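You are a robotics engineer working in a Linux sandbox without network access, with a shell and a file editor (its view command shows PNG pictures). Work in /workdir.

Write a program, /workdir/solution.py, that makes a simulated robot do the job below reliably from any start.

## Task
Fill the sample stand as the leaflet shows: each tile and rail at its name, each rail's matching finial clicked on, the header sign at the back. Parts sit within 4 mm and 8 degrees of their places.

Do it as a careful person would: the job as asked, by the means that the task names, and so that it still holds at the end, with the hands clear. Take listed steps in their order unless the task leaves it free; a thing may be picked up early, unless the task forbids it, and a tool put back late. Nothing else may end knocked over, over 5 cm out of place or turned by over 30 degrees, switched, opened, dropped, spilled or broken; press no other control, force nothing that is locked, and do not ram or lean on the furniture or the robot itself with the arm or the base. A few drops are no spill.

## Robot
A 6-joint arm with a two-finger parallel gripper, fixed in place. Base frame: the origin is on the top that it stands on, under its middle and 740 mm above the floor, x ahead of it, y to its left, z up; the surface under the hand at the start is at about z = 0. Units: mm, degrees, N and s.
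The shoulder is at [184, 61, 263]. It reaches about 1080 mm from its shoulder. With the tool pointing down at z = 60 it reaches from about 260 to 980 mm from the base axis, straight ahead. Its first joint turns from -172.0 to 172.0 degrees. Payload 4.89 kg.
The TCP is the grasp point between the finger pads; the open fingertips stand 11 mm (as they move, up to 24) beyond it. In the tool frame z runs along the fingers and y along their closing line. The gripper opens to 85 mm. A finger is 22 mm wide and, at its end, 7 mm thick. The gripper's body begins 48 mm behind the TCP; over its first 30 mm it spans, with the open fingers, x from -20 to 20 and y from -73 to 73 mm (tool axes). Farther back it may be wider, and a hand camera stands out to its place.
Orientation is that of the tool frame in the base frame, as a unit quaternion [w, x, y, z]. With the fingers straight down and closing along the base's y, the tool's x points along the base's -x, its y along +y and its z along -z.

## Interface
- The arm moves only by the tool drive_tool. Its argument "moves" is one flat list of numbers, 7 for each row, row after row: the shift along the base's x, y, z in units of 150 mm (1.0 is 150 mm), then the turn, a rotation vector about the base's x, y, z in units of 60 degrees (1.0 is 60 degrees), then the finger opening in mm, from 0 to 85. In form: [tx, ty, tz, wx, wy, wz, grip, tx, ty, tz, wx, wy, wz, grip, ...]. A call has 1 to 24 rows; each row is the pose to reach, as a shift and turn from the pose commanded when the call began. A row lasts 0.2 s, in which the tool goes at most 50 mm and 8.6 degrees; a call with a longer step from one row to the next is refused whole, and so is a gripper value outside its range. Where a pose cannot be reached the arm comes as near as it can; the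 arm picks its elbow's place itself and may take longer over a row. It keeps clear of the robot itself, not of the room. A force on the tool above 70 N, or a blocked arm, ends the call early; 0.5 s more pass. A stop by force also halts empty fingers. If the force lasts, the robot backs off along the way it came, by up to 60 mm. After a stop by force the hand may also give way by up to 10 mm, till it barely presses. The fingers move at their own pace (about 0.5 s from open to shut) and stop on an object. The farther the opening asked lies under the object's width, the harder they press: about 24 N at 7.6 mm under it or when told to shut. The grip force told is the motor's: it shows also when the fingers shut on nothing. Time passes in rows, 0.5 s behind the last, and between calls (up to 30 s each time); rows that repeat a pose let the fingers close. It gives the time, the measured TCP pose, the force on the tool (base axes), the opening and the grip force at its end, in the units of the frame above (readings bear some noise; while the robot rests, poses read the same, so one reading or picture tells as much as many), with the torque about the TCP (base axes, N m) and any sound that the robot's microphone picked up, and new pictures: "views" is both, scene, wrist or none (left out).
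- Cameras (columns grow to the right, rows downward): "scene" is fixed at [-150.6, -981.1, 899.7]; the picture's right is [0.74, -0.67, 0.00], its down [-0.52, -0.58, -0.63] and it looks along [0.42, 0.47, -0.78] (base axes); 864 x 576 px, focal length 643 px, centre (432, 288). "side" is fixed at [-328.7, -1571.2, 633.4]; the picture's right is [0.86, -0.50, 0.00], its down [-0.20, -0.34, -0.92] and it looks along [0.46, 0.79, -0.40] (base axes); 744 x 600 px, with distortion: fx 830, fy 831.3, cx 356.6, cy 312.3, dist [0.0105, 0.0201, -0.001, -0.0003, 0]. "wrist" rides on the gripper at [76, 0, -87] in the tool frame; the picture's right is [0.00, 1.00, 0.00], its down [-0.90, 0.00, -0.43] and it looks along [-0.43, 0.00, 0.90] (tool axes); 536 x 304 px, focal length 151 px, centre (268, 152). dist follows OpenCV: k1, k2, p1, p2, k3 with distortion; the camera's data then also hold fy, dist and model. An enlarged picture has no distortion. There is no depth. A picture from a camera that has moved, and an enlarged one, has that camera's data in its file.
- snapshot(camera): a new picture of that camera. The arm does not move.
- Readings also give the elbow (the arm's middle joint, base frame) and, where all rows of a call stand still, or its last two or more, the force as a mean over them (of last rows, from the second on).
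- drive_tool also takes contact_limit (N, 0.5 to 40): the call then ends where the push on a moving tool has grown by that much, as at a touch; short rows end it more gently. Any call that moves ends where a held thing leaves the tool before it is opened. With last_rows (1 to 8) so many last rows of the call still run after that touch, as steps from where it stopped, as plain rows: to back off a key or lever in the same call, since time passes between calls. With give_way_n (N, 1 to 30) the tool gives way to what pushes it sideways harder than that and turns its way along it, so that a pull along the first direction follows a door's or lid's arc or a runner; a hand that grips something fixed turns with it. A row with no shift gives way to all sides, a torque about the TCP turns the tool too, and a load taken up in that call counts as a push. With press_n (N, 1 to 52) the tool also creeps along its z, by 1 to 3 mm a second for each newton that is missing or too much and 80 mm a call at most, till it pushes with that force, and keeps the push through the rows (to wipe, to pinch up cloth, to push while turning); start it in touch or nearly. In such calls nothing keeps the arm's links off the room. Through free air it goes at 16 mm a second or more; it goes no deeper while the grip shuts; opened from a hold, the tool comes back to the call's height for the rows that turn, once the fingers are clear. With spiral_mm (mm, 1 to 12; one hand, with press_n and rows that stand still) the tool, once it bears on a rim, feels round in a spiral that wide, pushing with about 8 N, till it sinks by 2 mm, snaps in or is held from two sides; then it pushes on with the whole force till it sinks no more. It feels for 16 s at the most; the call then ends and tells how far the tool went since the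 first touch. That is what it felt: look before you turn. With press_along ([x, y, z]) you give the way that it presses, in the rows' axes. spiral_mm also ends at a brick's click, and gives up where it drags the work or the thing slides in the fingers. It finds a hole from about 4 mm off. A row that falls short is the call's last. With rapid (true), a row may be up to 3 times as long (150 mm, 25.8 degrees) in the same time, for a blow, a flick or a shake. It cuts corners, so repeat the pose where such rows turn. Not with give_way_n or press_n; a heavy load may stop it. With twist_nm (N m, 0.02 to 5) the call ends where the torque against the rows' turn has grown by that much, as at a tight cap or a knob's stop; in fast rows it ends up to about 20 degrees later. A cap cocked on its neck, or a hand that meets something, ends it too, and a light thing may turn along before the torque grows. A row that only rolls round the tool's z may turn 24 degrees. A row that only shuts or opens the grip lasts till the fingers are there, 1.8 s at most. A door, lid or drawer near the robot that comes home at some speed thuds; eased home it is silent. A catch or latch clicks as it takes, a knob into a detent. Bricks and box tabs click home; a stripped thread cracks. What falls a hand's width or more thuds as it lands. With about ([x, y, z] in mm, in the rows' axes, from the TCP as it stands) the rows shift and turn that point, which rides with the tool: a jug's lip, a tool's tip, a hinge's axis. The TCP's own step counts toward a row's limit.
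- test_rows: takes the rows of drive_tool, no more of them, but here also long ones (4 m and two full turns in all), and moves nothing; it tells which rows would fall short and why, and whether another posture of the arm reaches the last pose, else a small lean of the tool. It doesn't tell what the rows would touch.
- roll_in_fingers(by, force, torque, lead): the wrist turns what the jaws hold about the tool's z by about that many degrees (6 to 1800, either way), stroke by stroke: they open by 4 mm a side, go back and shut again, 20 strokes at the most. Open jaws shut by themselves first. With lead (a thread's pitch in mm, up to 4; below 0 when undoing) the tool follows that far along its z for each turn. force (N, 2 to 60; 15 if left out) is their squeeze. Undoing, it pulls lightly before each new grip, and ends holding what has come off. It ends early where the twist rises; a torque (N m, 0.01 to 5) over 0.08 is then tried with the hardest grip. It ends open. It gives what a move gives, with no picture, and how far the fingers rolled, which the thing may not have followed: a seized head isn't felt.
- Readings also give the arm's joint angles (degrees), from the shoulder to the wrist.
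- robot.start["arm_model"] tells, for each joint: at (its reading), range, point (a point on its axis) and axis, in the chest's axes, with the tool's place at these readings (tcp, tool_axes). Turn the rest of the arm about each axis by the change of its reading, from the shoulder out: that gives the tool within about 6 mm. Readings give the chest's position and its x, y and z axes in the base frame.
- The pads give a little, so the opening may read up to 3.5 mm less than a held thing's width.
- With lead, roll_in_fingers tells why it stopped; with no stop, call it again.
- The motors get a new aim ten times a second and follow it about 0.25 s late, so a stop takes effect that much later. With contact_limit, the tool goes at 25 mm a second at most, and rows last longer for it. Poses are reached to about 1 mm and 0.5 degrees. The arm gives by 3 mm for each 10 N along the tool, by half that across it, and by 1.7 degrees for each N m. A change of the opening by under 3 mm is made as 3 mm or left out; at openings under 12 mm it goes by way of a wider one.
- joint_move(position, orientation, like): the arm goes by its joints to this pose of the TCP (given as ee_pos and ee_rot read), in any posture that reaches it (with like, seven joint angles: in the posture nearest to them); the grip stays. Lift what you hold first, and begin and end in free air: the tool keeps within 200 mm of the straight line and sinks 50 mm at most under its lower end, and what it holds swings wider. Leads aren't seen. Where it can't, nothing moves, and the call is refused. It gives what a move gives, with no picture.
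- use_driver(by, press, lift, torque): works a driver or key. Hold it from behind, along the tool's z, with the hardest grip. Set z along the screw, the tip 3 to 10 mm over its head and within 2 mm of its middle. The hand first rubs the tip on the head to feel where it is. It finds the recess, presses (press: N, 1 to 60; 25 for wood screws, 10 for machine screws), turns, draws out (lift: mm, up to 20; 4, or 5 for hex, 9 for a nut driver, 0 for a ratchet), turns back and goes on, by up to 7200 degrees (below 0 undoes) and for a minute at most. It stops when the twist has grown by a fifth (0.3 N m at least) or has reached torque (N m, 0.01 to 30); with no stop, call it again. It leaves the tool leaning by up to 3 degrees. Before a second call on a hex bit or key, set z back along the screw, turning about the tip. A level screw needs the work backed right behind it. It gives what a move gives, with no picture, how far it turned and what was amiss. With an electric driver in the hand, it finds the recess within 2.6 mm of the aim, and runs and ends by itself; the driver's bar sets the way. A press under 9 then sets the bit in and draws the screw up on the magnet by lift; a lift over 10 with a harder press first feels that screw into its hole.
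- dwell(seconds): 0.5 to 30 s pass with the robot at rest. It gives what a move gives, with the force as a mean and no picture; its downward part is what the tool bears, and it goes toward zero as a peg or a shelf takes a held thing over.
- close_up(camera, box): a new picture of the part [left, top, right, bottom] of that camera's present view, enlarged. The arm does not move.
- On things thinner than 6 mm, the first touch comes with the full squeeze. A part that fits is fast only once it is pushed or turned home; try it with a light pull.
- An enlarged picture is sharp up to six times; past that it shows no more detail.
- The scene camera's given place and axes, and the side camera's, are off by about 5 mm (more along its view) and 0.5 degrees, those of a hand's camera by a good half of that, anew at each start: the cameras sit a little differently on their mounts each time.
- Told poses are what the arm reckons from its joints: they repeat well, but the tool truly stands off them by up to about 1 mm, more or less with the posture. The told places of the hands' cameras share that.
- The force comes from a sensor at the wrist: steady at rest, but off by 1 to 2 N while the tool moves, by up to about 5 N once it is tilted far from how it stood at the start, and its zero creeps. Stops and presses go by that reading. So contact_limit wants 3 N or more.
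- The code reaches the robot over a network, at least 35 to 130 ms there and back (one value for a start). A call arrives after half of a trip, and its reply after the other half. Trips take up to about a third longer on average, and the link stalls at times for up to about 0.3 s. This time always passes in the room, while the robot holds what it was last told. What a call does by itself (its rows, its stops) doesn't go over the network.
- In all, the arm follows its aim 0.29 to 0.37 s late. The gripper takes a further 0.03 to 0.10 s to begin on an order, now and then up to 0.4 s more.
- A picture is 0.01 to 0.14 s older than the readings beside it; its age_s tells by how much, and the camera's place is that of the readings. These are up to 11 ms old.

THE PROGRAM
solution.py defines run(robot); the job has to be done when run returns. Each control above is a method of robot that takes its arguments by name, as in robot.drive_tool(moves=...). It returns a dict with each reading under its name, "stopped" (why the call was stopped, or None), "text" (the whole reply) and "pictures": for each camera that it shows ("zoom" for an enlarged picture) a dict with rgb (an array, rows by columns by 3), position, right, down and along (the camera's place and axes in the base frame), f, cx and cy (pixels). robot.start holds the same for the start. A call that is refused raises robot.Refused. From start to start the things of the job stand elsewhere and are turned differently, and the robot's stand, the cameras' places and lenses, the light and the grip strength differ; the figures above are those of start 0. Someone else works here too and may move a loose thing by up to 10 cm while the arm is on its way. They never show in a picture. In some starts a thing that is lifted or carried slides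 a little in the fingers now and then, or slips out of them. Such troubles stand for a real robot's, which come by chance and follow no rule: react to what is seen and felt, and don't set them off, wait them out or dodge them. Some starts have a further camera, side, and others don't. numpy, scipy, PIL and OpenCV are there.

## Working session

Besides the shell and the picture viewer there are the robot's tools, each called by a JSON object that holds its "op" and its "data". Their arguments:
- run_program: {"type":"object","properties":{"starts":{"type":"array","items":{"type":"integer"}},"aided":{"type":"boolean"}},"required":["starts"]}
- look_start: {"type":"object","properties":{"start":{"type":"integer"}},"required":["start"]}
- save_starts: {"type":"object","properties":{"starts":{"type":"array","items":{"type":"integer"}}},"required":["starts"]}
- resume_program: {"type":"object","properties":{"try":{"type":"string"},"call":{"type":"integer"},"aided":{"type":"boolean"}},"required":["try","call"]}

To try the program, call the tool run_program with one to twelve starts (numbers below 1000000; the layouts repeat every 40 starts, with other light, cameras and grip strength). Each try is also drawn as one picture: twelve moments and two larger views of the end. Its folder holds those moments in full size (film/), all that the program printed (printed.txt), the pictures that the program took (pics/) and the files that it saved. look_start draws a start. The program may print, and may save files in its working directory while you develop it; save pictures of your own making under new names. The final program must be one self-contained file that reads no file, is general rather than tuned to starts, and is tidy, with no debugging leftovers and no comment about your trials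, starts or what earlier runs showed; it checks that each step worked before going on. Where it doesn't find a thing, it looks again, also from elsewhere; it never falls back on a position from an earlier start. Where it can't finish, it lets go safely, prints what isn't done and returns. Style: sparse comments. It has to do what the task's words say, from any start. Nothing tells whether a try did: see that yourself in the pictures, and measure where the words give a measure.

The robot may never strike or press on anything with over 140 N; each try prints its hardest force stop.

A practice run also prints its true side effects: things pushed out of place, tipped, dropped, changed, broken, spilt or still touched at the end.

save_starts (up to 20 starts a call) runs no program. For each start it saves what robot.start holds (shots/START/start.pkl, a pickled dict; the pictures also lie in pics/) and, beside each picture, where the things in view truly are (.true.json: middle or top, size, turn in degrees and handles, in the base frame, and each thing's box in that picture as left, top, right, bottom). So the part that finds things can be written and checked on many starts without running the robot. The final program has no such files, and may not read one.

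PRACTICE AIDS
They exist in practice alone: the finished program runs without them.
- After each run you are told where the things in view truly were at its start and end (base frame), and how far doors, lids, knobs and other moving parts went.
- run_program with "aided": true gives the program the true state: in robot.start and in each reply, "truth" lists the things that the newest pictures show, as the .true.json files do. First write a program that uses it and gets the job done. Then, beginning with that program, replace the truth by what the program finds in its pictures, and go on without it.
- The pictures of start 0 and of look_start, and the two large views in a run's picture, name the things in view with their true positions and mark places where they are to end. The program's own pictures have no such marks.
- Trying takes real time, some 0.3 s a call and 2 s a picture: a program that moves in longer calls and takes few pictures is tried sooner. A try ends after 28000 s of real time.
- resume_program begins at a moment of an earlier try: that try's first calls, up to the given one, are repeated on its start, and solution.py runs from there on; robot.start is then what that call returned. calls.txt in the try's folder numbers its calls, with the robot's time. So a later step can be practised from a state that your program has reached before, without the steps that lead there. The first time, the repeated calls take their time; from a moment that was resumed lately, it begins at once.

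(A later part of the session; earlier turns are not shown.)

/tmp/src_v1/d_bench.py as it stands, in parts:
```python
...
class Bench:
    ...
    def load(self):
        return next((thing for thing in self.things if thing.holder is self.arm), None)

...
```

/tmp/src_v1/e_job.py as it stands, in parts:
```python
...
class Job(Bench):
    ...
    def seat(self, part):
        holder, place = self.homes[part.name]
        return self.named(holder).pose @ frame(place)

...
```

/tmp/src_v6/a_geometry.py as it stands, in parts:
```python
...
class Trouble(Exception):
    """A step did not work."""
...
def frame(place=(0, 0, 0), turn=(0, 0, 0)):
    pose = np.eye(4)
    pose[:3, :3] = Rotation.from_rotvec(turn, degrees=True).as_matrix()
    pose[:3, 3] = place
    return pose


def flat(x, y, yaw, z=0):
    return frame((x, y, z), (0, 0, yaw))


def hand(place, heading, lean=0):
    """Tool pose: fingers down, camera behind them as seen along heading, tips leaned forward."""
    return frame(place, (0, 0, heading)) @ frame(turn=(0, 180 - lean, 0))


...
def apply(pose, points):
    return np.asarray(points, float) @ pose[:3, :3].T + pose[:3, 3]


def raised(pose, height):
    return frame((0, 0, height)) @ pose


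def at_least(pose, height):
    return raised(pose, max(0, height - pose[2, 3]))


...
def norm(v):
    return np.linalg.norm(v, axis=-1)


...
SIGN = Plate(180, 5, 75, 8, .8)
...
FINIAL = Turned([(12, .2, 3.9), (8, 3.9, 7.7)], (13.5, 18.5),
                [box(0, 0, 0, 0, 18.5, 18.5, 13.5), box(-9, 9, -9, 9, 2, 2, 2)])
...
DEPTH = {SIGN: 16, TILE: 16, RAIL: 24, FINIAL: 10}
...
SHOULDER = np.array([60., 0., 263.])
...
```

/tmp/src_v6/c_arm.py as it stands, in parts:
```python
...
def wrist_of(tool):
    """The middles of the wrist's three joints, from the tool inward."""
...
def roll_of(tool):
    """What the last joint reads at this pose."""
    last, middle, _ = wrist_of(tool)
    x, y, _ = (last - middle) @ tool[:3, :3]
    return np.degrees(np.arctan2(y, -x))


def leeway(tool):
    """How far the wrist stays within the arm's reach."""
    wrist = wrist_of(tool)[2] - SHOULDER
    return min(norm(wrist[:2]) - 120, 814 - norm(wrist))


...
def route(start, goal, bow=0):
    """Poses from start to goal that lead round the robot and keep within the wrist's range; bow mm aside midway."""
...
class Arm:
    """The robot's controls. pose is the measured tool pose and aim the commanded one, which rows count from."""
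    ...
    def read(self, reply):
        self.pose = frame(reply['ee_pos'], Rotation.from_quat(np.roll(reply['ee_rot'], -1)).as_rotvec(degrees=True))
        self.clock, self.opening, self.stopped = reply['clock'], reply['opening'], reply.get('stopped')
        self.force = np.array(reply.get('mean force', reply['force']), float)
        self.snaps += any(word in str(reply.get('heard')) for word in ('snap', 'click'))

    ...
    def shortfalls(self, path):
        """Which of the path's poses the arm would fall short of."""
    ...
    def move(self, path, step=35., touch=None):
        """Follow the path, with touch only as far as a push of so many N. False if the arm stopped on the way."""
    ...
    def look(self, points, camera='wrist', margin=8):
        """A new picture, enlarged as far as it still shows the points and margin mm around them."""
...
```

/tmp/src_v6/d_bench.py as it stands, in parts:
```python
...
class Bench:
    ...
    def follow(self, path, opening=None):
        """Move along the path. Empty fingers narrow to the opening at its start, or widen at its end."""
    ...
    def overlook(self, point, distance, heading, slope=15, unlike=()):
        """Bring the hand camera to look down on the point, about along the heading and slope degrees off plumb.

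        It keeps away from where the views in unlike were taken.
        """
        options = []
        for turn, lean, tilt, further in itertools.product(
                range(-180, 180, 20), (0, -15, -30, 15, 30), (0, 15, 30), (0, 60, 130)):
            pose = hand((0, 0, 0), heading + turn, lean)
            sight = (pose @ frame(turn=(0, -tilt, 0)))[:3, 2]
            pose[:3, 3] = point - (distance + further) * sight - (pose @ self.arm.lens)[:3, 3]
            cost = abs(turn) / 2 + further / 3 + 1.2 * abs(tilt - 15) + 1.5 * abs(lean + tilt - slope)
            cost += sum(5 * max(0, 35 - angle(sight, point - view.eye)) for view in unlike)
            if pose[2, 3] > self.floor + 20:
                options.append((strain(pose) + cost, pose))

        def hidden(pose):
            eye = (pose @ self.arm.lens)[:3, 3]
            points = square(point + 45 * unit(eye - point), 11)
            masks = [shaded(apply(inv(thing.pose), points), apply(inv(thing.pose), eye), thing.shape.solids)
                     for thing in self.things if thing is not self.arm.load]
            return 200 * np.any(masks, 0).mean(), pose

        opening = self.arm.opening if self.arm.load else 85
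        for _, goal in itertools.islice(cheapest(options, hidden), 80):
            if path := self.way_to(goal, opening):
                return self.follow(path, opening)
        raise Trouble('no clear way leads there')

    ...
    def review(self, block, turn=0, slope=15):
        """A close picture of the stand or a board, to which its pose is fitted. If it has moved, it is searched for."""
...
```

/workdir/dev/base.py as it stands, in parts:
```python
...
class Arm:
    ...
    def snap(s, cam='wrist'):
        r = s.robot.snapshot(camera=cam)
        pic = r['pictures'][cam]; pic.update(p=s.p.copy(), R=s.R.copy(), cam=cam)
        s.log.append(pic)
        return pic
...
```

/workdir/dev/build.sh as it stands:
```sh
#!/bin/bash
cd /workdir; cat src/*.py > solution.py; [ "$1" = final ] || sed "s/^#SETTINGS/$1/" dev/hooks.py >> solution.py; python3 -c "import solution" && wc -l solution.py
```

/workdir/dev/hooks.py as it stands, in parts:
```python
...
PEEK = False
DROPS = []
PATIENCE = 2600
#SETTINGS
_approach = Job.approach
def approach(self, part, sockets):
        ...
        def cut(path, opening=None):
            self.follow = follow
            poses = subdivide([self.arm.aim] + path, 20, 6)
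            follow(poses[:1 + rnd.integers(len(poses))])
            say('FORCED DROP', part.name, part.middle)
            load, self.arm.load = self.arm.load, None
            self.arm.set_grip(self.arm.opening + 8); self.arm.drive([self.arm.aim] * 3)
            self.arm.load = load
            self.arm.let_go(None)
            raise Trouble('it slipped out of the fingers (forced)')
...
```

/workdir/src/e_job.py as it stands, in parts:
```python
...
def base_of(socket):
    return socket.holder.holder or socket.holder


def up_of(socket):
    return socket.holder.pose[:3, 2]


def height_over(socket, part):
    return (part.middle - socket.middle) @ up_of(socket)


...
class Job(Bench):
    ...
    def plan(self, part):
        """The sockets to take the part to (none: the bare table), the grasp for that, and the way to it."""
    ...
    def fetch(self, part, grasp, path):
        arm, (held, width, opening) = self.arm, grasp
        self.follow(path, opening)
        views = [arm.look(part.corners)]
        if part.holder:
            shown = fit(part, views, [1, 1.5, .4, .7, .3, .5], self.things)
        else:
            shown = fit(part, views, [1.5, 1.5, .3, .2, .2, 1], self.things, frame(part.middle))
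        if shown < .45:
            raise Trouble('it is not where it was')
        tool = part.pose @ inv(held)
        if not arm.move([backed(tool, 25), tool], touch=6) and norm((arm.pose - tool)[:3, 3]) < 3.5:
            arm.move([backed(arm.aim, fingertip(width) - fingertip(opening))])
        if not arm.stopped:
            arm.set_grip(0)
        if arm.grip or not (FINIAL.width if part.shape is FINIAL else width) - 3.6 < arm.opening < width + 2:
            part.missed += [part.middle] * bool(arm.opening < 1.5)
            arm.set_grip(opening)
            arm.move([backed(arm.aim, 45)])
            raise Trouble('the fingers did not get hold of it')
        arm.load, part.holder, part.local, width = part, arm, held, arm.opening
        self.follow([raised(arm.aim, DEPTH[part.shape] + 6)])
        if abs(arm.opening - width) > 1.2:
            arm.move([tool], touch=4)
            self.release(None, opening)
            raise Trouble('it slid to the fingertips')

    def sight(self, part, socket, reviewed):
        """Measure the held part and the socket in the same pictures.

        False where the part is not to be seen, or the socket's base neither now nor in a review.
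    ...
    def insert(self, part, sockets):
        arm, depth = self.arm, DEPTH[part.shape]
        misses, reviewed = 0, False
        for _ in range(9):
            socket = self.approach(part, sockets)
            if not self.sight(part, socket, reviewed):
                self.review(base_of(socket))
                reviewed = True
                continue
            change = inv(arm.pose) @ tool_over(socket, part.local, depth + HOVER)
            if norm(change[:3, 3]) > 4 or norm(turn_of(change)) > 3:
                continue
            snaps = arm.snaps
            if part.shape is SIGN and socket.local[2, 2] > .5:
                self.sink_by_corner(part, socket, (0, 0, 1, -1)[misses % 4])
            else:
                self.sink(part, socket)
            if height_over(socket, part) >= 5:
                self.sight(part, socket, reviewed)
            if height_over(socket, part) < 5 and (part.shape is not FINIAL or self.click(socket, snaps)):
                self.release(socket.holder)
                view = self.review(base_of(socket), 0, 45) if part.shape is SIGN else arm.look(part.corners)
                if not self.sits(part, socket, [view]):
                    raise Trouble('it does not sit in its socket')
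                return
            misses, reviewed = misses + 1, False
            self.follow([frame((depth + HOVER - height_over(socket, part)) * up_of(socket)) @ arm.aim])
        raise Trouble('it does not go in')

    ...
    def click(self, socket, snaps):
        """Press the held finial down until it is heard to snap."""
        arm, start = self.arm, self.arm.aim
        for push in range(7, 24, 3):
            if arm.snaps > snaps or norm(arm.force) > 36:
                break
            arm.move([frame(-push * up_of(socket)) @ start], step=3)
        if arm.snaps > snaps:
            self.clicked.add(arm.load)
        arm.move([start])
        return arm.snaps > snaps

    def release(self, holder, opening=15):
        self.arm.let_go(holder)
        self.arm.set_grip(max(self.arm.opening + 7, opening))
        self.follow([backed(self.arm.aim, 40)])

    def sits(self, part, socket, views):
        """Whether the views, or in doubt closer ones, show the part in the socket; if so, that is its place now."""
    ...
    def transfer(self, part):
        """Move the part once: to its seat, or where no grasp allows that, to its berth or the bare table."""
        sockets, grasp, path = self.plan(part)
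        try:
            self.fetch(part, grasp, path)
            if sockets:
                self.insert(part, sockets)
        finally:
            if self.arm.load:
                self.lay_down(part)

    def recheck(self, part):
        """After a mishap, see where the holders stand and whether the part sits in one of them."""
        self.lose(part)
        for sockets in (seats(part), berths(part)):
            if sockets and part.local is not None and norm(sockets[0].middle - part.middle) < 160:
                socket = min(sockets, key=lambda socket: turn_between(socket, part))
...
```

{"op": "resume_program", "data": {"try": "021_start77", "call": 399, "aided": true}}

```text
start 77: the program ran to its end; ended at 696 s after 361 calls; force stops 0; side effects: none; picture: runs/023_start77/film.png
truly, at the start (base frame, mm): sample stand middle [470.0, -300.0, 45.0], turned -180.0 degrees; blue enamel tile middle [720.0, -316.0, 47.0], turned 177.0 degrees; red enamel tile middle [813.0, -380.0, 47.0], turned 177.0 degrees; cream enamel tile middle [722.0, -256.0, 47.0], turned 177.0 degrees; green enamel tile middle [818.0, -260.0, 47.0], turned 177.0 degrees; black enamel tile middle [717.0, -376.0, 47.0], turned 177.0 degrees; yellow enamel tile middle [816.0, -320.0, 47.0], turned 177.0 degrees; header sign middle [762.0, -433.0, 49.0], turned 177.0 degrees; brass rail sample middle [180.0, -370.0, 56.0], turned -180.0 degrees; copper rail sample middle [125.0, -370.0, 56.0], turned -180.0 degrees; nickel rail sample middle [235.0, -370.0, 56.0], turned -180.0 degrees; brass finial middle [-18.0, -320.0, 16.0], turned 112.0 degrees; copper finial middle [244.0, -227.0, 25.0], turned -109.0 degrees; nickel finial middle [183.0, -228.0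, 25.0], turned 127.0 degrees; stand leaflet middle [220.0, -561.0, 133.0], turned -176.0 degrees; rail board middle [180.0, -320.0, 15.0], turned 180.0 degrees
truly, at the end (base frame, mm): sample stand middle [470.0, -300.0, 45.0], turned -180.0 degrees; blue enamel tile middle [595.0, -249.0, 46.0], turned 180.0 degrees; red enamel tile middle [525.0, -249.0, 46.0], turned 180.0 degrees; cream enamel tile middle [455.0, -249.0, 46.0], turned -180.0 degrees; green enamel tile middle [595.0, -304.0, 70.0], turned -180.0 degrees; black enamel tile middle [525.0, -304.0, 70.0], turned -180.0 degrees; yellow enamel tile middle [455.0, -304.0, 70.0], turned -180.0 degrees; header sign middle [526.0, -362.0, 112.0], turned -180.0 degrees; brass rail sample middle [355.0, -246.0, 55.0], turned 180.0 degrees; copper rail sample middle [355.0, -300.0, 55.0], turned 178.0 degrees; nickel rail sample middle [355.0, -354.0, 55.0], turned -179.0 degrees; brass finial middle [-18.0, -320.0, 16.0], turned 112.0 degrees; copper finial middle [355.0, -300.0, 106.0], turned -101.0 degrees; nickel finial middle [355.0, -354.0, 106.0], turned 161.0 degrees; rail board middle [180.0, -320.0, 15.0], turned -180.0 degrees; stand leaflet middle [220.0, -561.0, 133.0], turned -176.0 degrees
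70:X 300:X 330:X
-18 -360 200  0:X 30:X 60:X 90:X 120:X 150:X 180:X 210:X 240:X 270:X 300:X 330:X
-18 -360 300  0:X 30:X 60:X 90:X 120:X 150:X 180:X 210:X 240:X 270:X 300:X 330:X
20 -320 30  0:X 30:X 60:X 90:X 120:X 150:X 180:X 210:X 240:X 270:X 300:X 330:X
20 -320 70  0:X 30:X 60:X 90:X 120:X 150:X 180:X 210:X 240:X 270:X 300:X 330:X
    (20, -320, 130, 60) would fall short: row 8, 9, 10 (row 8: the arm would meet the robot's body; short by 28.0 mm and 20.0 degrees; no clear posture reaches the last pose from here; it does with the tool turned by [-14.0, -4.0, 0.0] degrees about the base axes)
20 -320 130  0:X 30:X 60:X 90:X 120:X 150:X 180:X 210:X 240:X 270:X 300:X 330:X
20 -320 200  0:X 30:X 60:X 90:X 120:X 150:X 180:X 210:X 240:X 270:X 300:X 330:X
20 -320 300  0:X 30:X 60:X 90:X 120:X 150:X 180:X 210:X 240:X 270:X 300:X 330:X
    (-60, -330, 30, 0) would fall short: row 7, 8, 9, 10 (row 7: the arm would meet the robot's body; short by 47.0 mm and 6.0 degrees; no clear posture reaches the last pose from here)
    (-60, -330, 30, 60) would fall short: row 7, 8, 9, 10 (row 7: the arm would meet the robot's body; short by 47.0 mm and 27.0 degrees; no clear posture reaches the last pose from here; it does with the tool turned by [26.0, -15.0, 0.0] degrees about the base axes)
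-60 -330 30  0:X 30:X 60:X 90:X 120:X 150:X 180:X 210:X 240:X 270:X 300:X 330:X
-60 -330 70  0:X 30:X 60:X 90:X 120:X 150:X 180:X 210:X 240:X 270:X 300:X 330:X
-60 -330 130  0:X 30:X 60:X 90:X 120:X 150:X 180:X 210:X 240:X 270:X 300:X 330:X
-60 -330 200  0:X 30:X 60:X 90:X 120:X 150:X 180:X 210:X 240:X 270:X 300:X 330:X
-60 -330 300  0:X 30:X 60:X 90:X 120:X 150:X 180:X 210:X 240:X 270:X 300:X 330:X
-60 -400 30  0:X 30:X 60:X 90:X 120:X 150:X 180:X 210:X 240:X 270:X 300:X 330:X
-60 -400 70  0:X 30:X 60:X 90:X 120:X 150:X 180:X 210:X 240:X 270:X 300:X 330:X
-60 -400 130  0:X 30:X 60:X 90:X 120:X 150:X 180:X 210:X 240:X 270:X 300:X 330:X
-60 -400 200  0:X 30:X 60:X 90:X 120:X 150:X 180:X 210:X 240:X 270:X 300:X 330:X
-60 -400 300  0:X 30:X 60:X 90:X 120:X 150:X 180:X 210:X 240:X 270:X 300:X 330:X
60 -300 30  0:X 30:X 60:X 90:X 120:X 150:X 180:X 210:X 240:X 270:X 300:X 330:X
60 -300 70  0:X 30:X 60:X 90:X 120:X 150:X 180:X 210:X 240:X 270:X 300:X 330:X
60 -300 130  0:X 30:X 60:X 90:X 120:X 150:X 180:X 210:X 240:X 270:X 300:X 330:X
60 -300 200  0:X 30:X 60:X 90:X 120:X 150:X 180:X 210:X 240:X 270:X 300:X 330:X
60 -300 300  0:X 30:X 60:X 90:X 120:X 150:X 180:X 210:X 240:X 270:X 300:X 330:X
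```

```bash
cd /workdir; cut -c1-330 runs/023_start77/printed.txt | head -24; python - <<'E'
import pickle, numpy as np
s=pickle.load(open('/workdir/shots/37/start.pkl','rb'))
print(s['arm_model']); print(s['text'][:900])
print({k:(v['position']) for k,v in s['pictures'].items()})
E
cp shots/37/pics/000_scene.png /tmp/o.png; ls shots/37/pics
```

```text
[-64.2, 3.4, 0.0, 132.4, 135.9, 89.8, -4.2] [355.0, -300.0, 164.1]
    (-18, -320, 30, 0) would fall short: row 7, 8, 9, 10 (row 7: the arm would meet the robot's body; short by 14.0 mm and 2.0 degrees; no clear posture reaches the last pose from here; it does with the tool turned by [21.0, 21.0, 0.0] degrees about the base axes)
-18 -320 30  0:X 30:X 60:X 90:X 120:X 150:X 180:X 210:X 240:X 270:X 300:X 330:X
-18 -320 70  0:X 30:X 60:X 90:X 120:X 150:X 180:X 210:X 240:X 270:X 300:X 330:X
    (-18, -320, 130, 60) would fall short: row 7, 8, 9, 10 (row 7: the arm would meet the robot's body; short by 15.0 mm and 10.0 degrees; no clear posture reaches the last pose from here; it does with the tool turned by [-8.0, 29.0, 0.0] degrees about the base axes)
-18 -320 130  0:X 30:X 60:X 90:X 120:X 150:X 180:X 210:X 240:X 270:X 300:X 330:X
-18 -320 200  0:X 30:X 60:X 90:X 120:X 150:X 180:X 210:X 240:X 270:X 300:X 330:X
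-18 -320 300  0:X 30:X 60:X 90:X 120:X 150:X 180:X 210:X 240:X 270:X 300:X 330:X
-18 -360 30  0:X 30:X 60:X 90:X 120:X 150:X 180:X 210:X 240:X 270:X 300:X 330:X
-18 -360 70  0:X 30:X 60:X 90:X 120:X 150:X 180:X 210:X 240:X 270:X 300:X 330:X
-18 -360 130  0:X 30:X 60:X 90:X 120:X 150:X 180:X 210:X 240:X 270:X 300:X 330:X
-18 -360 200  0:X 30:X 60:X 90:X 120:X 150:X 180:X 210:X 240:X 270:X 300:X 330:X
-18 -360 300  0:X 30:X 60:X 90:X 120:X 150:X 180:X 210:X 240:X 270:X 300:X 330:X
20 -320 30  0:X 30:X 60:X 90:X 120:X 150:X 180:X 210:X 240:X 270:X 300:X 330:X
20 -320 70  0:X 30:X 60:X 90:X 120:X 150:X 180:X 210:X 240:X 270:X 300:X 330:X
    (20, -320, 130, 60) would fall short: row 8, 9, 10 (row 8: the arm would meet the robot's body; short by 28.0 mm and 20.0 degrees; no clear posture reaches the last pose from here; it does with the tool turned by [-14.0, -4.0, 0.0] degrees about the base axes)
20 -320 130  0:X 30:X 60:X 90:X 120:X 150:X 180:X 210:X 240:X 270:X 300:X 330:X
20 -320 200  0:X 30:X 60:X 90:X 120:X 150:X 180:X 210:X 240:X 270:X 300:X 330:X
20 -320 300  0:X 30:X 60:X 90:X 120:X 150:X 180:X 210:X 240:X 270:X 300:X 330:X
    (-60, -330, 30, 0) would fall short: row 7, 8, 9, 10 (row 7: the arm would meet the robot's body; short by 47.0 mm and 6.0 degrees; no clear posture reaches the last pose from here)
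    (-60, -330, 30, 60) would fall short: row 7, 8, 9, 10 (row 7: the arm would meet the robot's body; short by 47.0 mm and 27.0 degrees; no clear posture reaches the last pose from here; it does with the tool turned by [26.0, -15.0, 0.0] degrees about the base axes)
-60 -330 30  0:X 30:X 60:X 90:X 120:X 150:X 180:X 210:X 240:X 270:X 300:X 330:X
-60 -330 70  0:X 30:X 60:X 90:X 120:X 150:X 180:X 210:X 240:X 270:X 300:X 330:X
-60 -330 130  0:X 30:X 60:X 90:X 120:X 150:X 180:X 210:X 240:X 270:X 300:X 330:X
{'at': [-61.29, 13.78, 0.0, 85.63, 99.44, 90.02, -61.34], 'range': [[-170.0, 170.0], [-95.0, 112.0], [0.0, 0.0], [2.0, 164.0], [-66.0, 273.0], [-170.0, 170.0], [-175.0, 175.0]], 'point': [[60.0, 0.0, 0.0], [181.0, 66.3, 0.0], [181.0, 66.3, 0.0], [114.8, -85.4, 412.8], [300.6, -424.6, 348.7], [411.9, -363.6, 348.7], [460.0, -451.4, 248.8]], 'axis': [[0.0, 0.0, 1.0], [0.8771, 0.4804, 0.0], [0.0, 0.0, 0.0], [0.8771, 0.4804, 0.0], [-0.8771, -0.4804, 0.0], [-0.4804, 0.8771, -0.0005], [0.0, -0.0006, -1.0]], 'slides': [False, False, False, False, False, False, False], 'tcp': [460.0, -451.5, 106.8], 'tool_axes': [[-1.0, -0.0009, 0.0], [-0.0009, 1.0, -0.0006], [0.0, -0.0006, -1.0]]}
clock: 0.0
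ee_pos: [460.2, -451.4, 369.7]
ee_rot: [0.0, -0.001, 1.0, 0.0]
force: [0.0, 0.0, 0.0]
moment: [0.0, 0.0, 0.0]
opening: 85.2
finger_force: 0.1
joint angles: [-61.3, 13.8, 0.0, 85.6, 99.4, 90.0, -61.3]
elbow: [115.0, -85.1, 675.9]
chest position: [0.0, 0.0, 263.2]
chest axes: [[1.0, 0.0, 0.0], [0.0, 1.0, 0.0], [0.0, 0.0, 1.0]]
{'scene': array([1000. ,  131.6,  830.4]), 'wrist': array([ 384.4, -452.2,  457.1]), 'side': array([1324.7, -257. ,  413.8])}
000_scene.json
000_scene.png
000_scene.true.json
000_side.json
000_side.png
000_side.true.json
000_wrist.json
000_wrist.png
000_wrist.true.json
```

View /tmp/o.png

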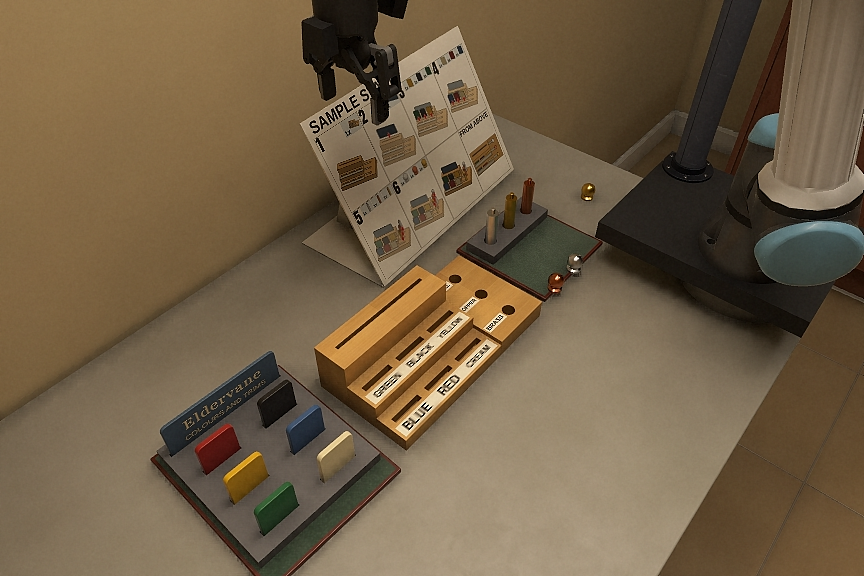

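```bash
cd /workdir; cat src/a_geometry.py src/b_vision.py src/c_arm.py > solution.py; cat >> solution.py <<'E'

def run(robot):
    robot.start = robot.drive_tool(moves=[0,0,0,0,0,0,34], views='both'); arm = Arm(robot)
    for lean in (0, 35):
      for z in (30, 150, 300, 450):
        out = f'lean {lean} z {z}: '
        for r in (160, 200, 260, 340, 450, 600):
            def goal(q):
                last = apply(flat(60, 0, q), (r + 100, 134, z + 242))
                pose = frame(turn=apply(flat(0, 0, q), (-lean, 0, 0))) @ hand((0, 0, 0), q + 180)
                pose[:3, 3] = last + 242 * pose[:3, 2]
                return pose @ flat(0, 0, -roll_of(pose))
            path = route(at_least(arm.aim, 200), goal(-85))
            qs = np.arange(-100, -128, -2.)
            short = arm.shortfalls(path + [goal(q) for q in qs])
            bad = [i - len(path) for i in short if i >= len(path)]
            out += f"  r{r}:{qs[bad[0]] if bad else None}"
        print(out)
    print(wrist_of(goal(-110)), goal(-110))
E
```

```text
(no output)
```

{"op": "resume_program", "data": {"try": "021_start77", "call": 399, "aided": true}}

```text
start 77: the program ran to its end; ended at 676 s after 49 calls; force stops 0; side effects: none; picture: runs/024_start77/film.png
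truly, at the start (base frame, mm): sample stand middle [470.0, -300.0, 45.0], turned -180.0 degrees; blue enamel tile middle [720.0, -316.0, 47.0], turned 177.0 degrees; red enamel tile middle [813.0, -380.0, 47.0], turned 177.0 degrees; cream enamel tile middle [722.0, -256.0, 47.0], turned 177.0 degrees; green enamel tile middle [818.0, -260.0, 47.0], turned 177.0 degrees; black enamel tile middle [717.0, -376.0, 47.0], turned 177.0 degrees; yellow enamel tile middle [816.0, -320.0, 47.0], turned 177.0 degrees; header sign middle [762.0, -433.0, 49.0], turned 177.0 degrees; brass rail sample middle [180.0, -370.0, 56.0], turned -180.0 degrees; copper rail sample middle [125.0, -370.0, 56.0], turned -180.0 degrees; nickel rail sample middle [235.0, -370.0, 56.0], turned -180.0 degrees; brass finial middle [-18.0, -320.0, 16.0], turned 112.0 degrees; copper finial middle [244.0, -227.0, 25.0], turned -109.0 degrees; nickel finial middle [183.0, -228.0, 25.0], turned 127.0 degrees; stand leaflet middle [220.0, -561.0, 133.0], turned -176.0 degrees; rail board middle [180.0, -320.0, 15.0], turned 180.0 degrees
truly, at the end (base frame, mm): sample stand middle [470.0, -300.0, 45.0], turned -180.0 degrees; blue enamel tile middle [595.0, -249.0, 46.0], turned 180.0 degrees; red enamel tile middle [525.0, -249.0, 46.0], turned 180.0 degrees; cream enamel tile middle [455.0, -249.0, 46.0], turned -180.0 degrees; green enamel tile middle [595.0, -304.0, 70.0], turned -180.0 degrees; black enamel tile middle [525.0, -304.0, 70.0], turned -180.0 degrees; yellow enamel tile middle [455.0, -304.0, 70.0], turned -180.0 degrees; header sign middle [526.0, -362.0, 112.0], turned -180.0 degrees; brass rail sample middle [355.0, -246.0, 55.0], turned 180.0 degrees; copper rail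 sample middle [355.0, -300.0, 55.0], turned 178.0 degrees; nickel rail sample middle [355.0, -354.0, 55.0], turned -179.0 degrees; brass finial middle [-18.0, -320.0, 16.0], turned 112.0 degrees; copper finial middle [355.0, -300.0, 106.0], turned -101.0 degrees; nickel finial middle [355.0, -354.0, 106.0], turned 161.0 degrees; rail board middle [180.0, -320.0, 15.0], turned -180.0 degrees; stand leaflet middle [220.0, -561.0, 133.0], turned -176.0 degrees
lean 0 z 30:   r160:-112.0  r200:-108.0  r260:-110.0  r340:-110.0  r450:-116.0  r600:None
lean 0 z 150:   r160:-114.0  r200:-110.0  r260:-108.0  r340:-116.0  r450:-110.0  r600:-116.0
lean 0 z 300:   r160:-114.0  r200:-110.0  r260:-108.0  r340:-116.0  r450:-116.0  r600:-114.0
lean 0 z 450:   r160:-114.0  r200:-110.0  r260:-108.0  r340:-114.0  r450:-116.0  r600:-112.0
lean 35 z 30:   r160:-112.0  r200:-108.0  r260:-110.0  r340:-110.0  r450:-116.0  r600:None
lean 35 z 150:   r160:-114.0  r200:-110.0  r260:-108.0  r340:-116.0  r450:-110.0  r600:-116.0
lean 35 z 300:   r160:-114.0  r200:-110.0  r260:-108.0  r340:-116.0  r450:-116.0  r600:-114.0
lean 35 z 450:   r160:-114.0  r200:-110.0  r260:-108.0  r340:-114.0  r450:-116.0  r600:-112.0
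[[ -53.49528914 -703.61553376  692.        ]
 [ -19.29327481 -609.64627168  692.        ]
 [-145.212086   -563.81557247  692.        ]] [[ 3.42020143e-01  7.69751131e-01 -5.38985545e-01 -1.83929791e+02]
 [ 9.39692621e-01 -2.80166500e-01  1.96174695e-01 -6.56141258e+02]
 [ 2.29799059e-17 -5.73576436e-01 -8.19152044e-01  4.93765205e+02]
 [ 0.00000000e+00  0.00000000e+00  0.00000000e+00  1.00000000e+00]]
```

```bash
cd /workdir; grep -n "" runs/021_start73/trace.txt | sed -n '/plan nickel finial/,$p' | grep -v " fit " | awk '!/^[0-9]+:     /' | cut -c1-200 | head -110
```

```text
177:[468] plan nickel finial to nickel rail width (27.0, 41.0) tcp in part [ 0.   -0.   32.14] [-0.  0. -1.] lean [-0.05  0.    0.  ] roll 2 room 10.3
179:[502] fetched nickel finial o 25.9
184:[508] sight nickel finial True over seat [-0.24  0.62 36.48] yaw 0.1 up [-0.25  0.19] 1.00 lean [ 0.15 -0.07  0.  ] roll -4
185:[512]   stop: stopped in row 12: the force on the tool changed by as much  [ 410.8 -367.2  123.9] F [0.4 0.7 1.6] o 25.9
186:[512] sunk to 1.6
187:[514]   HEARD snap F [-0.6  2.3 15.4]
189:[517] sits nickel finial nickel rail True [ 0.45 -0.12  0.  ] yaw 0.0 up [-0.31  0.19] 1.00 TRUE [411.0, -367.0, 106.0] yaw 77.0 tilt 0
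205:[543] examine copper finial 1.99 81 merit 1.17 sup 0.82 [ 321.73 -289.09   27.84] [0. 0. 1.] TRUE [322.0, -290.0, 25.0] yaw 15.0 tilt 0
206:[543] plan copper finial to copper rail width (27.0, 41.0) tcp in part [-0.    0.   32.14] [ 0.  0. -1.] lean [-0.22  0.13  0.  ] roll -27 room 9.8
208:[574] fetched copper finial o 26.9
209:[580] FORCED DROP copper finial [ 409.8  -313.1   150.16]
210:copper finial: it slipped out of the fingers (forced)
213:[588] sits copper finial copper rail True [-0.03 -0.2   0.  ] yaw -0.0 up [-0.4  -0.04] 1.00 TRUE [410.0, -314.0, 107.0] yaw -6.0 tilt 0
214:[588] plan copper finial to copper rail width (27.0, 41.0) tcp in part [-0.    0.   32.14] [ 0.  0. -1.] lean [-0.23 -0.27  0.  ] roll -1 room 9.2
216:[599] fetched copper finial o 26.4
217:[603] FORCED DROP copper finial [ 409.1  -313.    149.06]
218:copper finial: it slipped out of the fingers (forced)
221:[611] sits copper finial copper rail True [-0.33 -0.34  0.  ] yaw 0.0 up [-0.34  0.13] 1.00 TRUE [409.0, -313.0, 107.0] yaw -17.0 tilt 0
222:[611] plan copper finial to copper rail width (27.0, 41.0) tcp in part [-0.    0.   32.14] [ 0.  0. -1.] lean [-0.29 -0.09  0.  ] roll -1 room 9.1
224:[623]   stop: stopped in row 2: the force on the tool changed by as much a [ 409.5 -314.3  145.2] F [0.4 0.3 1.3] o 0.0
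225:[623]   HEARD snap F [0.4 0.3 1.3]
226:copper finial: it slipped out of the fingers
229:[629] sits copper finial copper rail True [-0.18 -0.19  0.  ] yaw -0.0 up [-0.57 -0.02] 1.00 TRUE [409.0, -314.0, 106.0] yaw -14.0 tilt 0
230:[629] plan copper finial to copper rail width (27.0, 41.0) tcp in part [-0.    0.   32.14] [ 0.  0. -1.] lean [-0.4  -0.37  0.  ] roll -1 room 9.2
232:[640] fetched copper finial o 25.9
237:[644] sight copper finial True over seat [ 1.34 -0.82 37.48] yaw 0.0 up [ 1.15 -0.5 ] 1.00 lean [ 0.07 -0.05  0.  ] roll -1
238:[648]   stop: stopped in row 12: the force on the tool changed by as much  [ 408.8 -312.5  122.8] F [1.1 1.  1.1] o 25.9
239:[648] sunk to 0.6
248:[662] sight copper finial False over seat [ 2.59 -0.55 37.17] yaw 0.0 up [ 1.6  -0.27] 1.00 lean [-1.1  -0.28  0.  ] roll 0
258:[672] sight copper finial False over seat [ 1.23  0.45 37.31] yaw 0.0 up [0.75 0.1 ] 1.00 lean [-2.5  -0.79  0.  ] roll 0
268:[682] sight copper finial False over seat [ 1.62  0.02 37.1 ] yaw -0.2 up [0.9  0.03] 1.00 lean [-2.95 -1.28  0.  ] roll 0
278:[692] sight copper finial False over seat [ 1.57 -0.74 37.02] yaw 0.1 up [ 1.09 -0.78] 1.00 lean [-3.75 -1.69  0.  ] roll 0
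288:[702] sight copper finial False over seat [-1.33  0.74 37.22] yaw -0.1 up [-0.41  0.42] 1.00 lean [-4.9  -1.63  0.  ] roll 1
298:[712] sight copper finial False over seat [-1.1   0.37 37.01] yaw -0.2 up [-0.42  0.31] 1.00 lean [-4.38 -1.53  0.  ] roll 0
308:[721] sight copper finial False over seat [ 1.83  0.27 37.12] yaw -0.2 up [1.17 0.56] 1.00 lean [-3.91 -1.36  0.  ] roll 0
318:[731] sight copper finial False over seat [ 0.91  0.3  37.15] yaw 0.1 up [0.58 0.43] 1.00 lean [-4.72 -2.2   0.  ] roll 0
320:[744]   stop: stopped in row 2: the force on the tool changed by as much a [524.3 -70.   72.1] F [ 0.6  0.9 -0.8] o 22.8
321:[747] laid down copper finial [524.36 -69.99  58.57] [ 0. -0.  1.]
322:copper finial: it does not go in
323:[769] scan copper finial 119 [524.36 -69.99   0.  ] 110 TRUE [570.0, -108.0, 13.0] yaw 63.0 tilt 88 
345:[796] examine copper finial 1.51 122 merit 0.84 sup 0.67 [ 571.81 -109.36   13.07] [ 0.88 -0.47  0.03] TRUE [570.0, -108.0, 13.0] yaw 63.0 tilt 88
346:[796] plan copper finial to copper rail width (27.0, 41.0) tcp in part [-12.47   0.    25.32] [ 0.71  0.   -0.71] lean [20.24 38.45 -0.  ] roll 0 room 1.0
348:[826] fetched copper finial o 25.9
357:[834] sight copper finial False over seat [ 1.47 -1.17 36.95] yaw -0.3 up [0.87 0.83] 1.00 lean [ 39.03 -12.1    0.  ] roll -158
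367:[851] sight copper finial True over seat [ 0.83  0.78 35.52] yaw -0.4 up [-0.99  0.48] 1.00 lean [-47.47 -15.68   0.  ] roll 17
368:[854]   stop: stopped in row 6: the force on the tool changed by as much a [ 398.4 -293.2  134. ] F [ 3.7  3.9 -3.3] o 25.9
369:[854] sunk to 18.9
378:[854] sight copper finial True over seat [ 5.77  0.81 19.85] yaw 0.2 up [-18.14   0.48] 0.95 lean [-46.46 -15.94   0.  ] roll 17
387:[862] sight copper finial True over seat [-2.68  0.44 37.45] yaw 0.2 up [-1.4   0.62] 1.00 lean [-25.93 -17.42   0.  ] roll -2
388:[866]   stop: stopped in row 10: the force on the tool changed by as much  [ 397.6 -300.2  127. ] F [ 3.7  0.6 -5.4] o 25.9
389:[867]   stop: stopped in row 4: the force on the tool changed by as much a [ 398.2 -301.3  122.6] F [ 4.7  0.5 -6.6] o 25.9
390:[867] sunk to 3.4
399:[881] sight copper finial False over seat [ 0.34 -0.29 38.34] yaw 0.0 up [ 0.32 -0.18] 1.00 lean [-24.21 -16.87   0.  ] roll -2
409:[891] sight copper finial False over seat [-0.61 -0.27 36.68] yaw 0.0 up [-0.68  0.04] 1.00 lean [-24.48 -16.91   0.  ] roll -1
419:[900] sight copper finial False over seat [-0.19 -0.51 37.18] yaw 0.1 up [ 0.   -0.46] 1.00 lean [-23.77 -16.57   0.  ] roll -2
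429:[910] sight copper finial False over seat [-0.51 -0.5  37.07] yaw 0.1 up [-0.27 -0.43] 1.00 lean [-23.81 -16.38   0.  ] roll -1
439:[919] sight copper finial True over seat [-0.21 -0.59 44.3 ] yaw 0.1 up [ 1.31 -0.24] 1.00 lean [-23.65 -15.98   0.  ] roll -1
448:[924] sight copper finial True over seat [-2.55 -0.98 36.68] yaw 0.1 up [-1.56 -1.03] 1.00 lean [-24.67 -16.49   0.  ] roll -1
449:[927]   stop: stopped in row 6: the force on the tool changed by as much a [ 401.7 -302.   135.5] F [ 2.2  2.6 -2.4] o 25.9
450:[927] sunk to 23.4
459:[927] sight copper finial True over seat [-0.7  -0.38 23.45] yaw 0.1 up [-0.11 -0.22] 1.00 lean [-23.73 -15.19   0.  ] roll -1
460:[942]   stop: stopped in row 9: the force on the tool changed by as much a [524.1 -69.2  25.7] F [0.8 1.8 2.2] o 27.1
461:[945] laid down copper finial [512.69 -69.08  22.4 ] [0.04 0.   1.  ]
462:copper finial: it does not go in
463:[967] scan copper finial 155 [512.69 -69.08   0.  ] 110 TRUE [511.0, -71.0, 13.0] yaw -94.0 tilt 88 
485:[994] examine copper finial 1.61 158 merit 0.93 sup 0.69 [513.21 -71.3   13.1 ] [ 1.   -0.08  0.03] TRUE [511.0, -71.0, 13.0] yaw -94.0 tilt 88
486:[994] plan copper finial to copper rail width (27.0, 41.0) tcp in part [-12.47   0.    25.32] [ 0.71  0.   -0.71] lean [ 3.67 43.22 -0.  ] roll -11 room 1.0
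488:[1022] fetched copper finial o 25.9
497:[1030] sight copper finial True over seat [ 0.04  0.74 37.47] yaw 0.1 up [-0.17  0.56] 1.00 lean [-43.53 -13.46   0.  ] roll 17
498:[1034]   stop: stopped in row 12: the force on the tool changed by as much  [ 404.  -301.2  115.4] F [ 4.   3.5 -0.6] o 25.9
499:[1034] sunk to 0.4
508:[1049] sight copper finial False over seat [ 0.74  0.77 36.61] yaw 0.1 up [0.78 0.45] 1.00 lean [-43.04 -13.81   0.  ] roll 17
518:[1059] sight copper finial False over seat [-1.47  0.44 36.92] yaw 0.0 up [-1.24  0.04] 1.00 lean [-43.75 -14.15   0.  ] roll 17
528:[1068] sight copper finial True over seat [-1.08  0.85 36.67] yaw 0.3 up [0.53 0.03] 1.00 lean [-42.53 -13.92   0.  ] roll 17
529:[1072]   stop: stopped in row 9: the force on the tool changed by as much a [ 402.9 -303.   127.1] F [ 3.2  3.6 -1.8] o 25.7
530:[1074] sunk to -4.9
539:[1088] sight copper finial False over seat [ 0.34  0.8  37.53] yaw -0.3 up [0.47 0.66] 1.00 lean [-44.49  -2.58   0.  ] roll 36
549:[1097] sight copper finial False over seat [-0.61  0.89 36.57] yaw 0.4 up [-0.61  0.87] 1.00 lean [-44.79  -2.94   0.  ] roll 36
550:[1101]   stop: stopped in row 10: the held thing left the tool; the command [ 515.1 -311.8  218.1] F [1.  1.4 0.5] o 0.0
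551:copper finial: it slipped out of the fingers
554:[1107] sits copper finial copper rail False  TRUE [437.0, -325.0, 48.0] yaw 5.0 tilt 88
555:[1127] scan copper finial 178 [ 515.71 -315.55    0.  ] 110 TRUE [437.0, -325.0, 48.0] yaw 5.0 tilt 88 
577:[1153] examine copper finial 1.5 181 merit 0.82 sup 0.68 [ 436.64 -326.77   47.57] [ 0.15 -0.99  0.03] TRUE [437.0, -325.0, 48.0] yaw 5.0 tilt 88
578:[1153] plan copper finial to table width (np.float64(33.38286016425377), np.float64(47.38286016425377)) tcp in part [-13.78  -0.    15.7 ] [ 0.96 -0.26 -0.07] lean [-0. 15.  0.] roll -50 room 1.8
580:[1196]   stop: stopped in row 9: the force on the tool changed by as much a [ 440.6 -324.    76.1] F [1.1 1.7 2.1] o 47.3
581:copper finial: the fingers did not get hold of it
584:[1206] sits copper finial copper rail False  TRUE [437.0, -325.0, 48.0] yaw 5.0 tilt 88
585:[1228] scan copper finial 186 [ 436.64 -326.77    0.  ] 110 TRUE [437.0, -325.0, 48.0] yaw 5.0 tilt 88 
607:[1254] examine copper finial 1.52 189 merit 0.84 sup 0.68 [ 436.5 -326.8   47.7] [ 0.15 -0.99  0.03] TRUE [437.0, -325.0, 48.0] yaw 5.0 tilt 88
608:[1254] plan copper finial to table width (np.float64(33.39777930011091), np.float64(47.39777930011091)) tcp in part [-12.72   3.83  16.2 ] [ 0.96 -0.26 -0.07] lean [ 0. 15. -0.] roll -49 room 0.9
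610:[1296]   stop: stopped in row 9: the force on the tool changed by as much a [ 443.9 -324.    75. ] F [1.2 1.8 3.4] o 47.3
611:copper finial: the fingers did not get hold of it
614:[1306] sits copper finial copper rail False  TRUE [436.0, -325.0, 47.0] yaw 5.0 tilt 88
615:[1329] scan copper finial 194 [ 436.5 -326.8    0. ] 110 TRUE [436.0, -325.0, 47.0] yaw 5.0 tilt 88 
637:[1354] examine copper finial 1.46 197 merit 0.84 sup 0.63 [ 436.39 -326.75   47.28] [ 0.14 -0.99  0.04] TRUE [436.0, -325.0, 47.0] yaw 5.0 tilt 88
638:[1354] plan copper finial to table width (np.float64(33.14914683092557), np.float64(40.14914683092557)) tcp in part [-13.25   3.61  15.51] [ 1.    0.   -0.04] lean [ 0. -0.  0.] roll -71 room 1.6
640:[1397]   stop: stopped in row 8: the force on the tool changed by as much a [ 440.4 -322.6   78.4] F [0.8 1.7 2.2] o 40.1
641:copper finial: the fingers did not get hold of it
644:[1408] sits copper finial copper rail False  TRUE [437.0, -325.0, 47.0] yaw 5.0 tilt 88
645:[1430] scan copper finial 202 [ 436.39 -326.75    0.  ] 110 TRUE [437.0, -325.0, 47.0] yaw 5.0 tilt 88 
667:[1456] examine copper finial 1.55 205 merit 0.85 sup 0.7 [ 436.4  -326.77   47.8 ] [ 0.14 -0.99  0.04] TRUE [437.0, -325.0, 47.0] yaw 5.0 tilt 88
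668:[1456] plan copper finial to table width (np.float64(33.370724225489155), np.float64(47.370724225489155)) tcp in part [-12.74   3.81  16.29] [ 0.96 -0.26 -0.07] lean [ 0. 15. -0.] roll -49 room 1.
670:[1499]   stop: stopped in row 9: the force on the tool changed by as much a [ 443.8 -324.    75. ] F [1.6 1.6 2.5] o 47.3
671:copper finial: the fingers did not get hold of it
674:[1509] sits copper finial copper rail False  TRUE [436.0, -325.0, 47.0] yaw 5.0 tilt 88
675:[1531] scan copper finial 210 [ 436.4  -326.77    0.  ] 110 TRUE [436.0, -325.0, 47.0] yaw 5.0 tilt 88 
697:[1557] examine copper finial 1.5 213 merit 0.82 sup 0.68 [ 436.47 -326.78   47.74] [ 0.14 -0.99  0.04] TRUE [436.0, -325.0, 47.0] yaw 5.0 tilt 88
698:[1557] plan copper finial to table width (np.float64(33.36517247304622), np.float64(47.36517247304622)) tcp in part [-12.74   3.81  16.3 ] [ 0.96 -0.26 -0.07] lean [-0. 15.  0.] roll -49 room 1.1
700:[1600]   stop: stopped in row 9: the force on the tool changed by as much a [ 443.7 -324.    74.9] F [1.9 1.3 2.7] o 47.3
701:copper finial: the fingers did not get hold of it
```

```bash
cd /workdir; python - <<'E'
def sub(p, a, b):
    s=open(p).read(); assert s.count(a)==1,(p,a,s.count(a)); open(p,'w').write(s.replace(a,b))
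sub('src/c_arm.py','''    """How far the wrist stays within the arm's reach."""
    wrist = wrist_of(tool)[2] - SHOULDER
    return min(norm(wrist[:2]) - 120, 814 - norm(wrist))''','''    """How far the wrist stays within the arm's reach, and the forearm off the robot's post."""
    wrist = wrist_of(tool)[2] - SHOULDER
    return min(norm(wrist[:2]) - 120, 814 - norm(wrist), 4 * (np.degrees(np.arctan2(wrist[1], wrist[0])) + 113))''')
sub('src/d_bench.py','(0, -15, -30, 15, 30), (0, 15, 30), (0, 60, 130)','range(-45, 46, 15), (0, 15, 30), (0, 60, 130)')
sub('src/e_job.py','''            raise Trouble('the fingers did not get hold of it')
        arm.load, part.holder, part.local, width = part, arm, held, arm.opening
        self.follow([raised(arm.aim, DEPTH[part.shape] + 6)])
        if abs(arm.opening - width) > 1.2:
            arm.move([tool], touch=4)
            self.release(None, opening)
            raise Trouble('it slid to the fingertips')
''','''            raise Trouble('the fingers did not get hold of it')
        arm.load, part.holder, part.local = part, arm, held

    def lift(self, part, opening):
        arm, start, width = self.arm, self.arm.aim, self.arm.opening
        self.follow([raised(start, DEPTH[part.shape] + 6)])
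        if abs(arm.opening - width) > 1.2:
            arm.move([start], touch=4)
            self.release(None, opening)
            raise Trouble('it slid to the fingertips')
''')
sub('src/e_job.py','''            if height_over(socket, part) < 5 and (part.shape is not FINIAL or self.click(socket, snaps)):
                self.release(socket.holder)
                view = self.review(base_of(socket), 0, 45) if part.shape is SIGN else arm.look(part.corners)
                if not self.sits(part, socket, [view]):
                    raise Trouble('it does not sit in its socket')
                return
''','''            if height_over(socket, part) < 5 and (part.shape is not FINIAL or self.click(socket, snaps)):
                return self.leave(part, socket)
''')
sub('src/e_job.py','''        """Press the held finial down until it is heard to snap."""
        arm, start = self.arm, self.arm.aim
        for push in range(7, 24, 3):
            if arm.snaps > snaps or norm(arm.force) > 36:
                break
            arm.move([frame(-push * up_of(socket)) @ start], step=3)
        if arm.snaps > snaps:
            self.clicked.add(arm.load)
        arm.move([start])
        return arm.snaps > snaps
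''','''        """Press the held finial down until it is heard to snap, or bears far more than that takes."""
        arm, start = self.arm, self.arm.aim
        for push in range(7, 27, 3):
            if arm.snaps == snaps:
                arm.move([frame(-push * up_of(socket)) @ start], step=3)
            if arm.snaps > snaps or arm.force @ up_of(socket) > 32:
                self.clicked.add(arm.load)
                break
            if norm(arm.force) > 40:
                break
        arm.move([start])
        return arm.load in self.clicked

    def leave(self, part, socket):
        self.release(socket.holder)
        view = self.review(base_of(socket), 0, 45) if part.shape is SIGN else self.arm.look(part.corners)
        if not self.sits(part, socket, [view]):
            raise Trouble('it does not sit in its socket')
''')
sub('src/e_job.py','''        """Move the part once: to its seat, or where no grasp allows that, to its berth or the bare table."""
        sockets, grasp, path = self.plan(part)
        try:
            self.fetch(part, grasp, path)
            if sockets:
                self.insert(part, sockets)
''','''        """Move the part once: to its seat, or where no grasp allows that, to its berth or the bare table.

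        A finial that already sits on its rail is only pressed.
        """
        sockets, grasp, path = self.plan(part)
        perched = part.holder is part.seat[0]
        try:
            self.fetch(part, grasp, path)
            if perched:
                self.click(sockets[0], self.arm.snaps)
                return self.leave(part, sockets[0])
            self.lift(part, grasp[2])
            if sockets:
                self.insert(part, sockets)
''')
E
grep -n "clicked" src/*.py
```

```text
src/e_job.py:103:        self.surveyed, self.clicked = False, set()
src/e_job.py:106:        return part.holder is part.seat[0] and (part.shape is not FINIAL or part in self.clicked)
src/e_job.py:299:                self.clicked.add(arm.load)
src/e_job.py:304:        return arm.load in self.clicked
```

```bash
cd /workdir; python - <<'E'
def sub(p, a, b):
    s=open(p).read(); assert s.count(a)==1,(p,a,s.count(a)); open(p,'w').write(s.replace(a,b))
sub('src/e_job.py','''        arm, start, width = self.arm, self.arm.aim, self.arm.opening
''','''        arm, start, width = self.arm, self.arm.aim, self.arm.opening
        self.clicked.discard(part)
''')
sub('dev/hooks.py','''            follow(poses[:1 + rnd.integers(len(poses))])''','''            follow(poses if LATE else poses[:1 + rnd.integers(len(poses))])''')
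sub('dev/hooks.py','''DROPS = []
''','''DROPS = []
LATE = False
''')
E
dev/build.sh "DROPS = ['finial']; LATE = True"
```

```text
2028 solution.py
```

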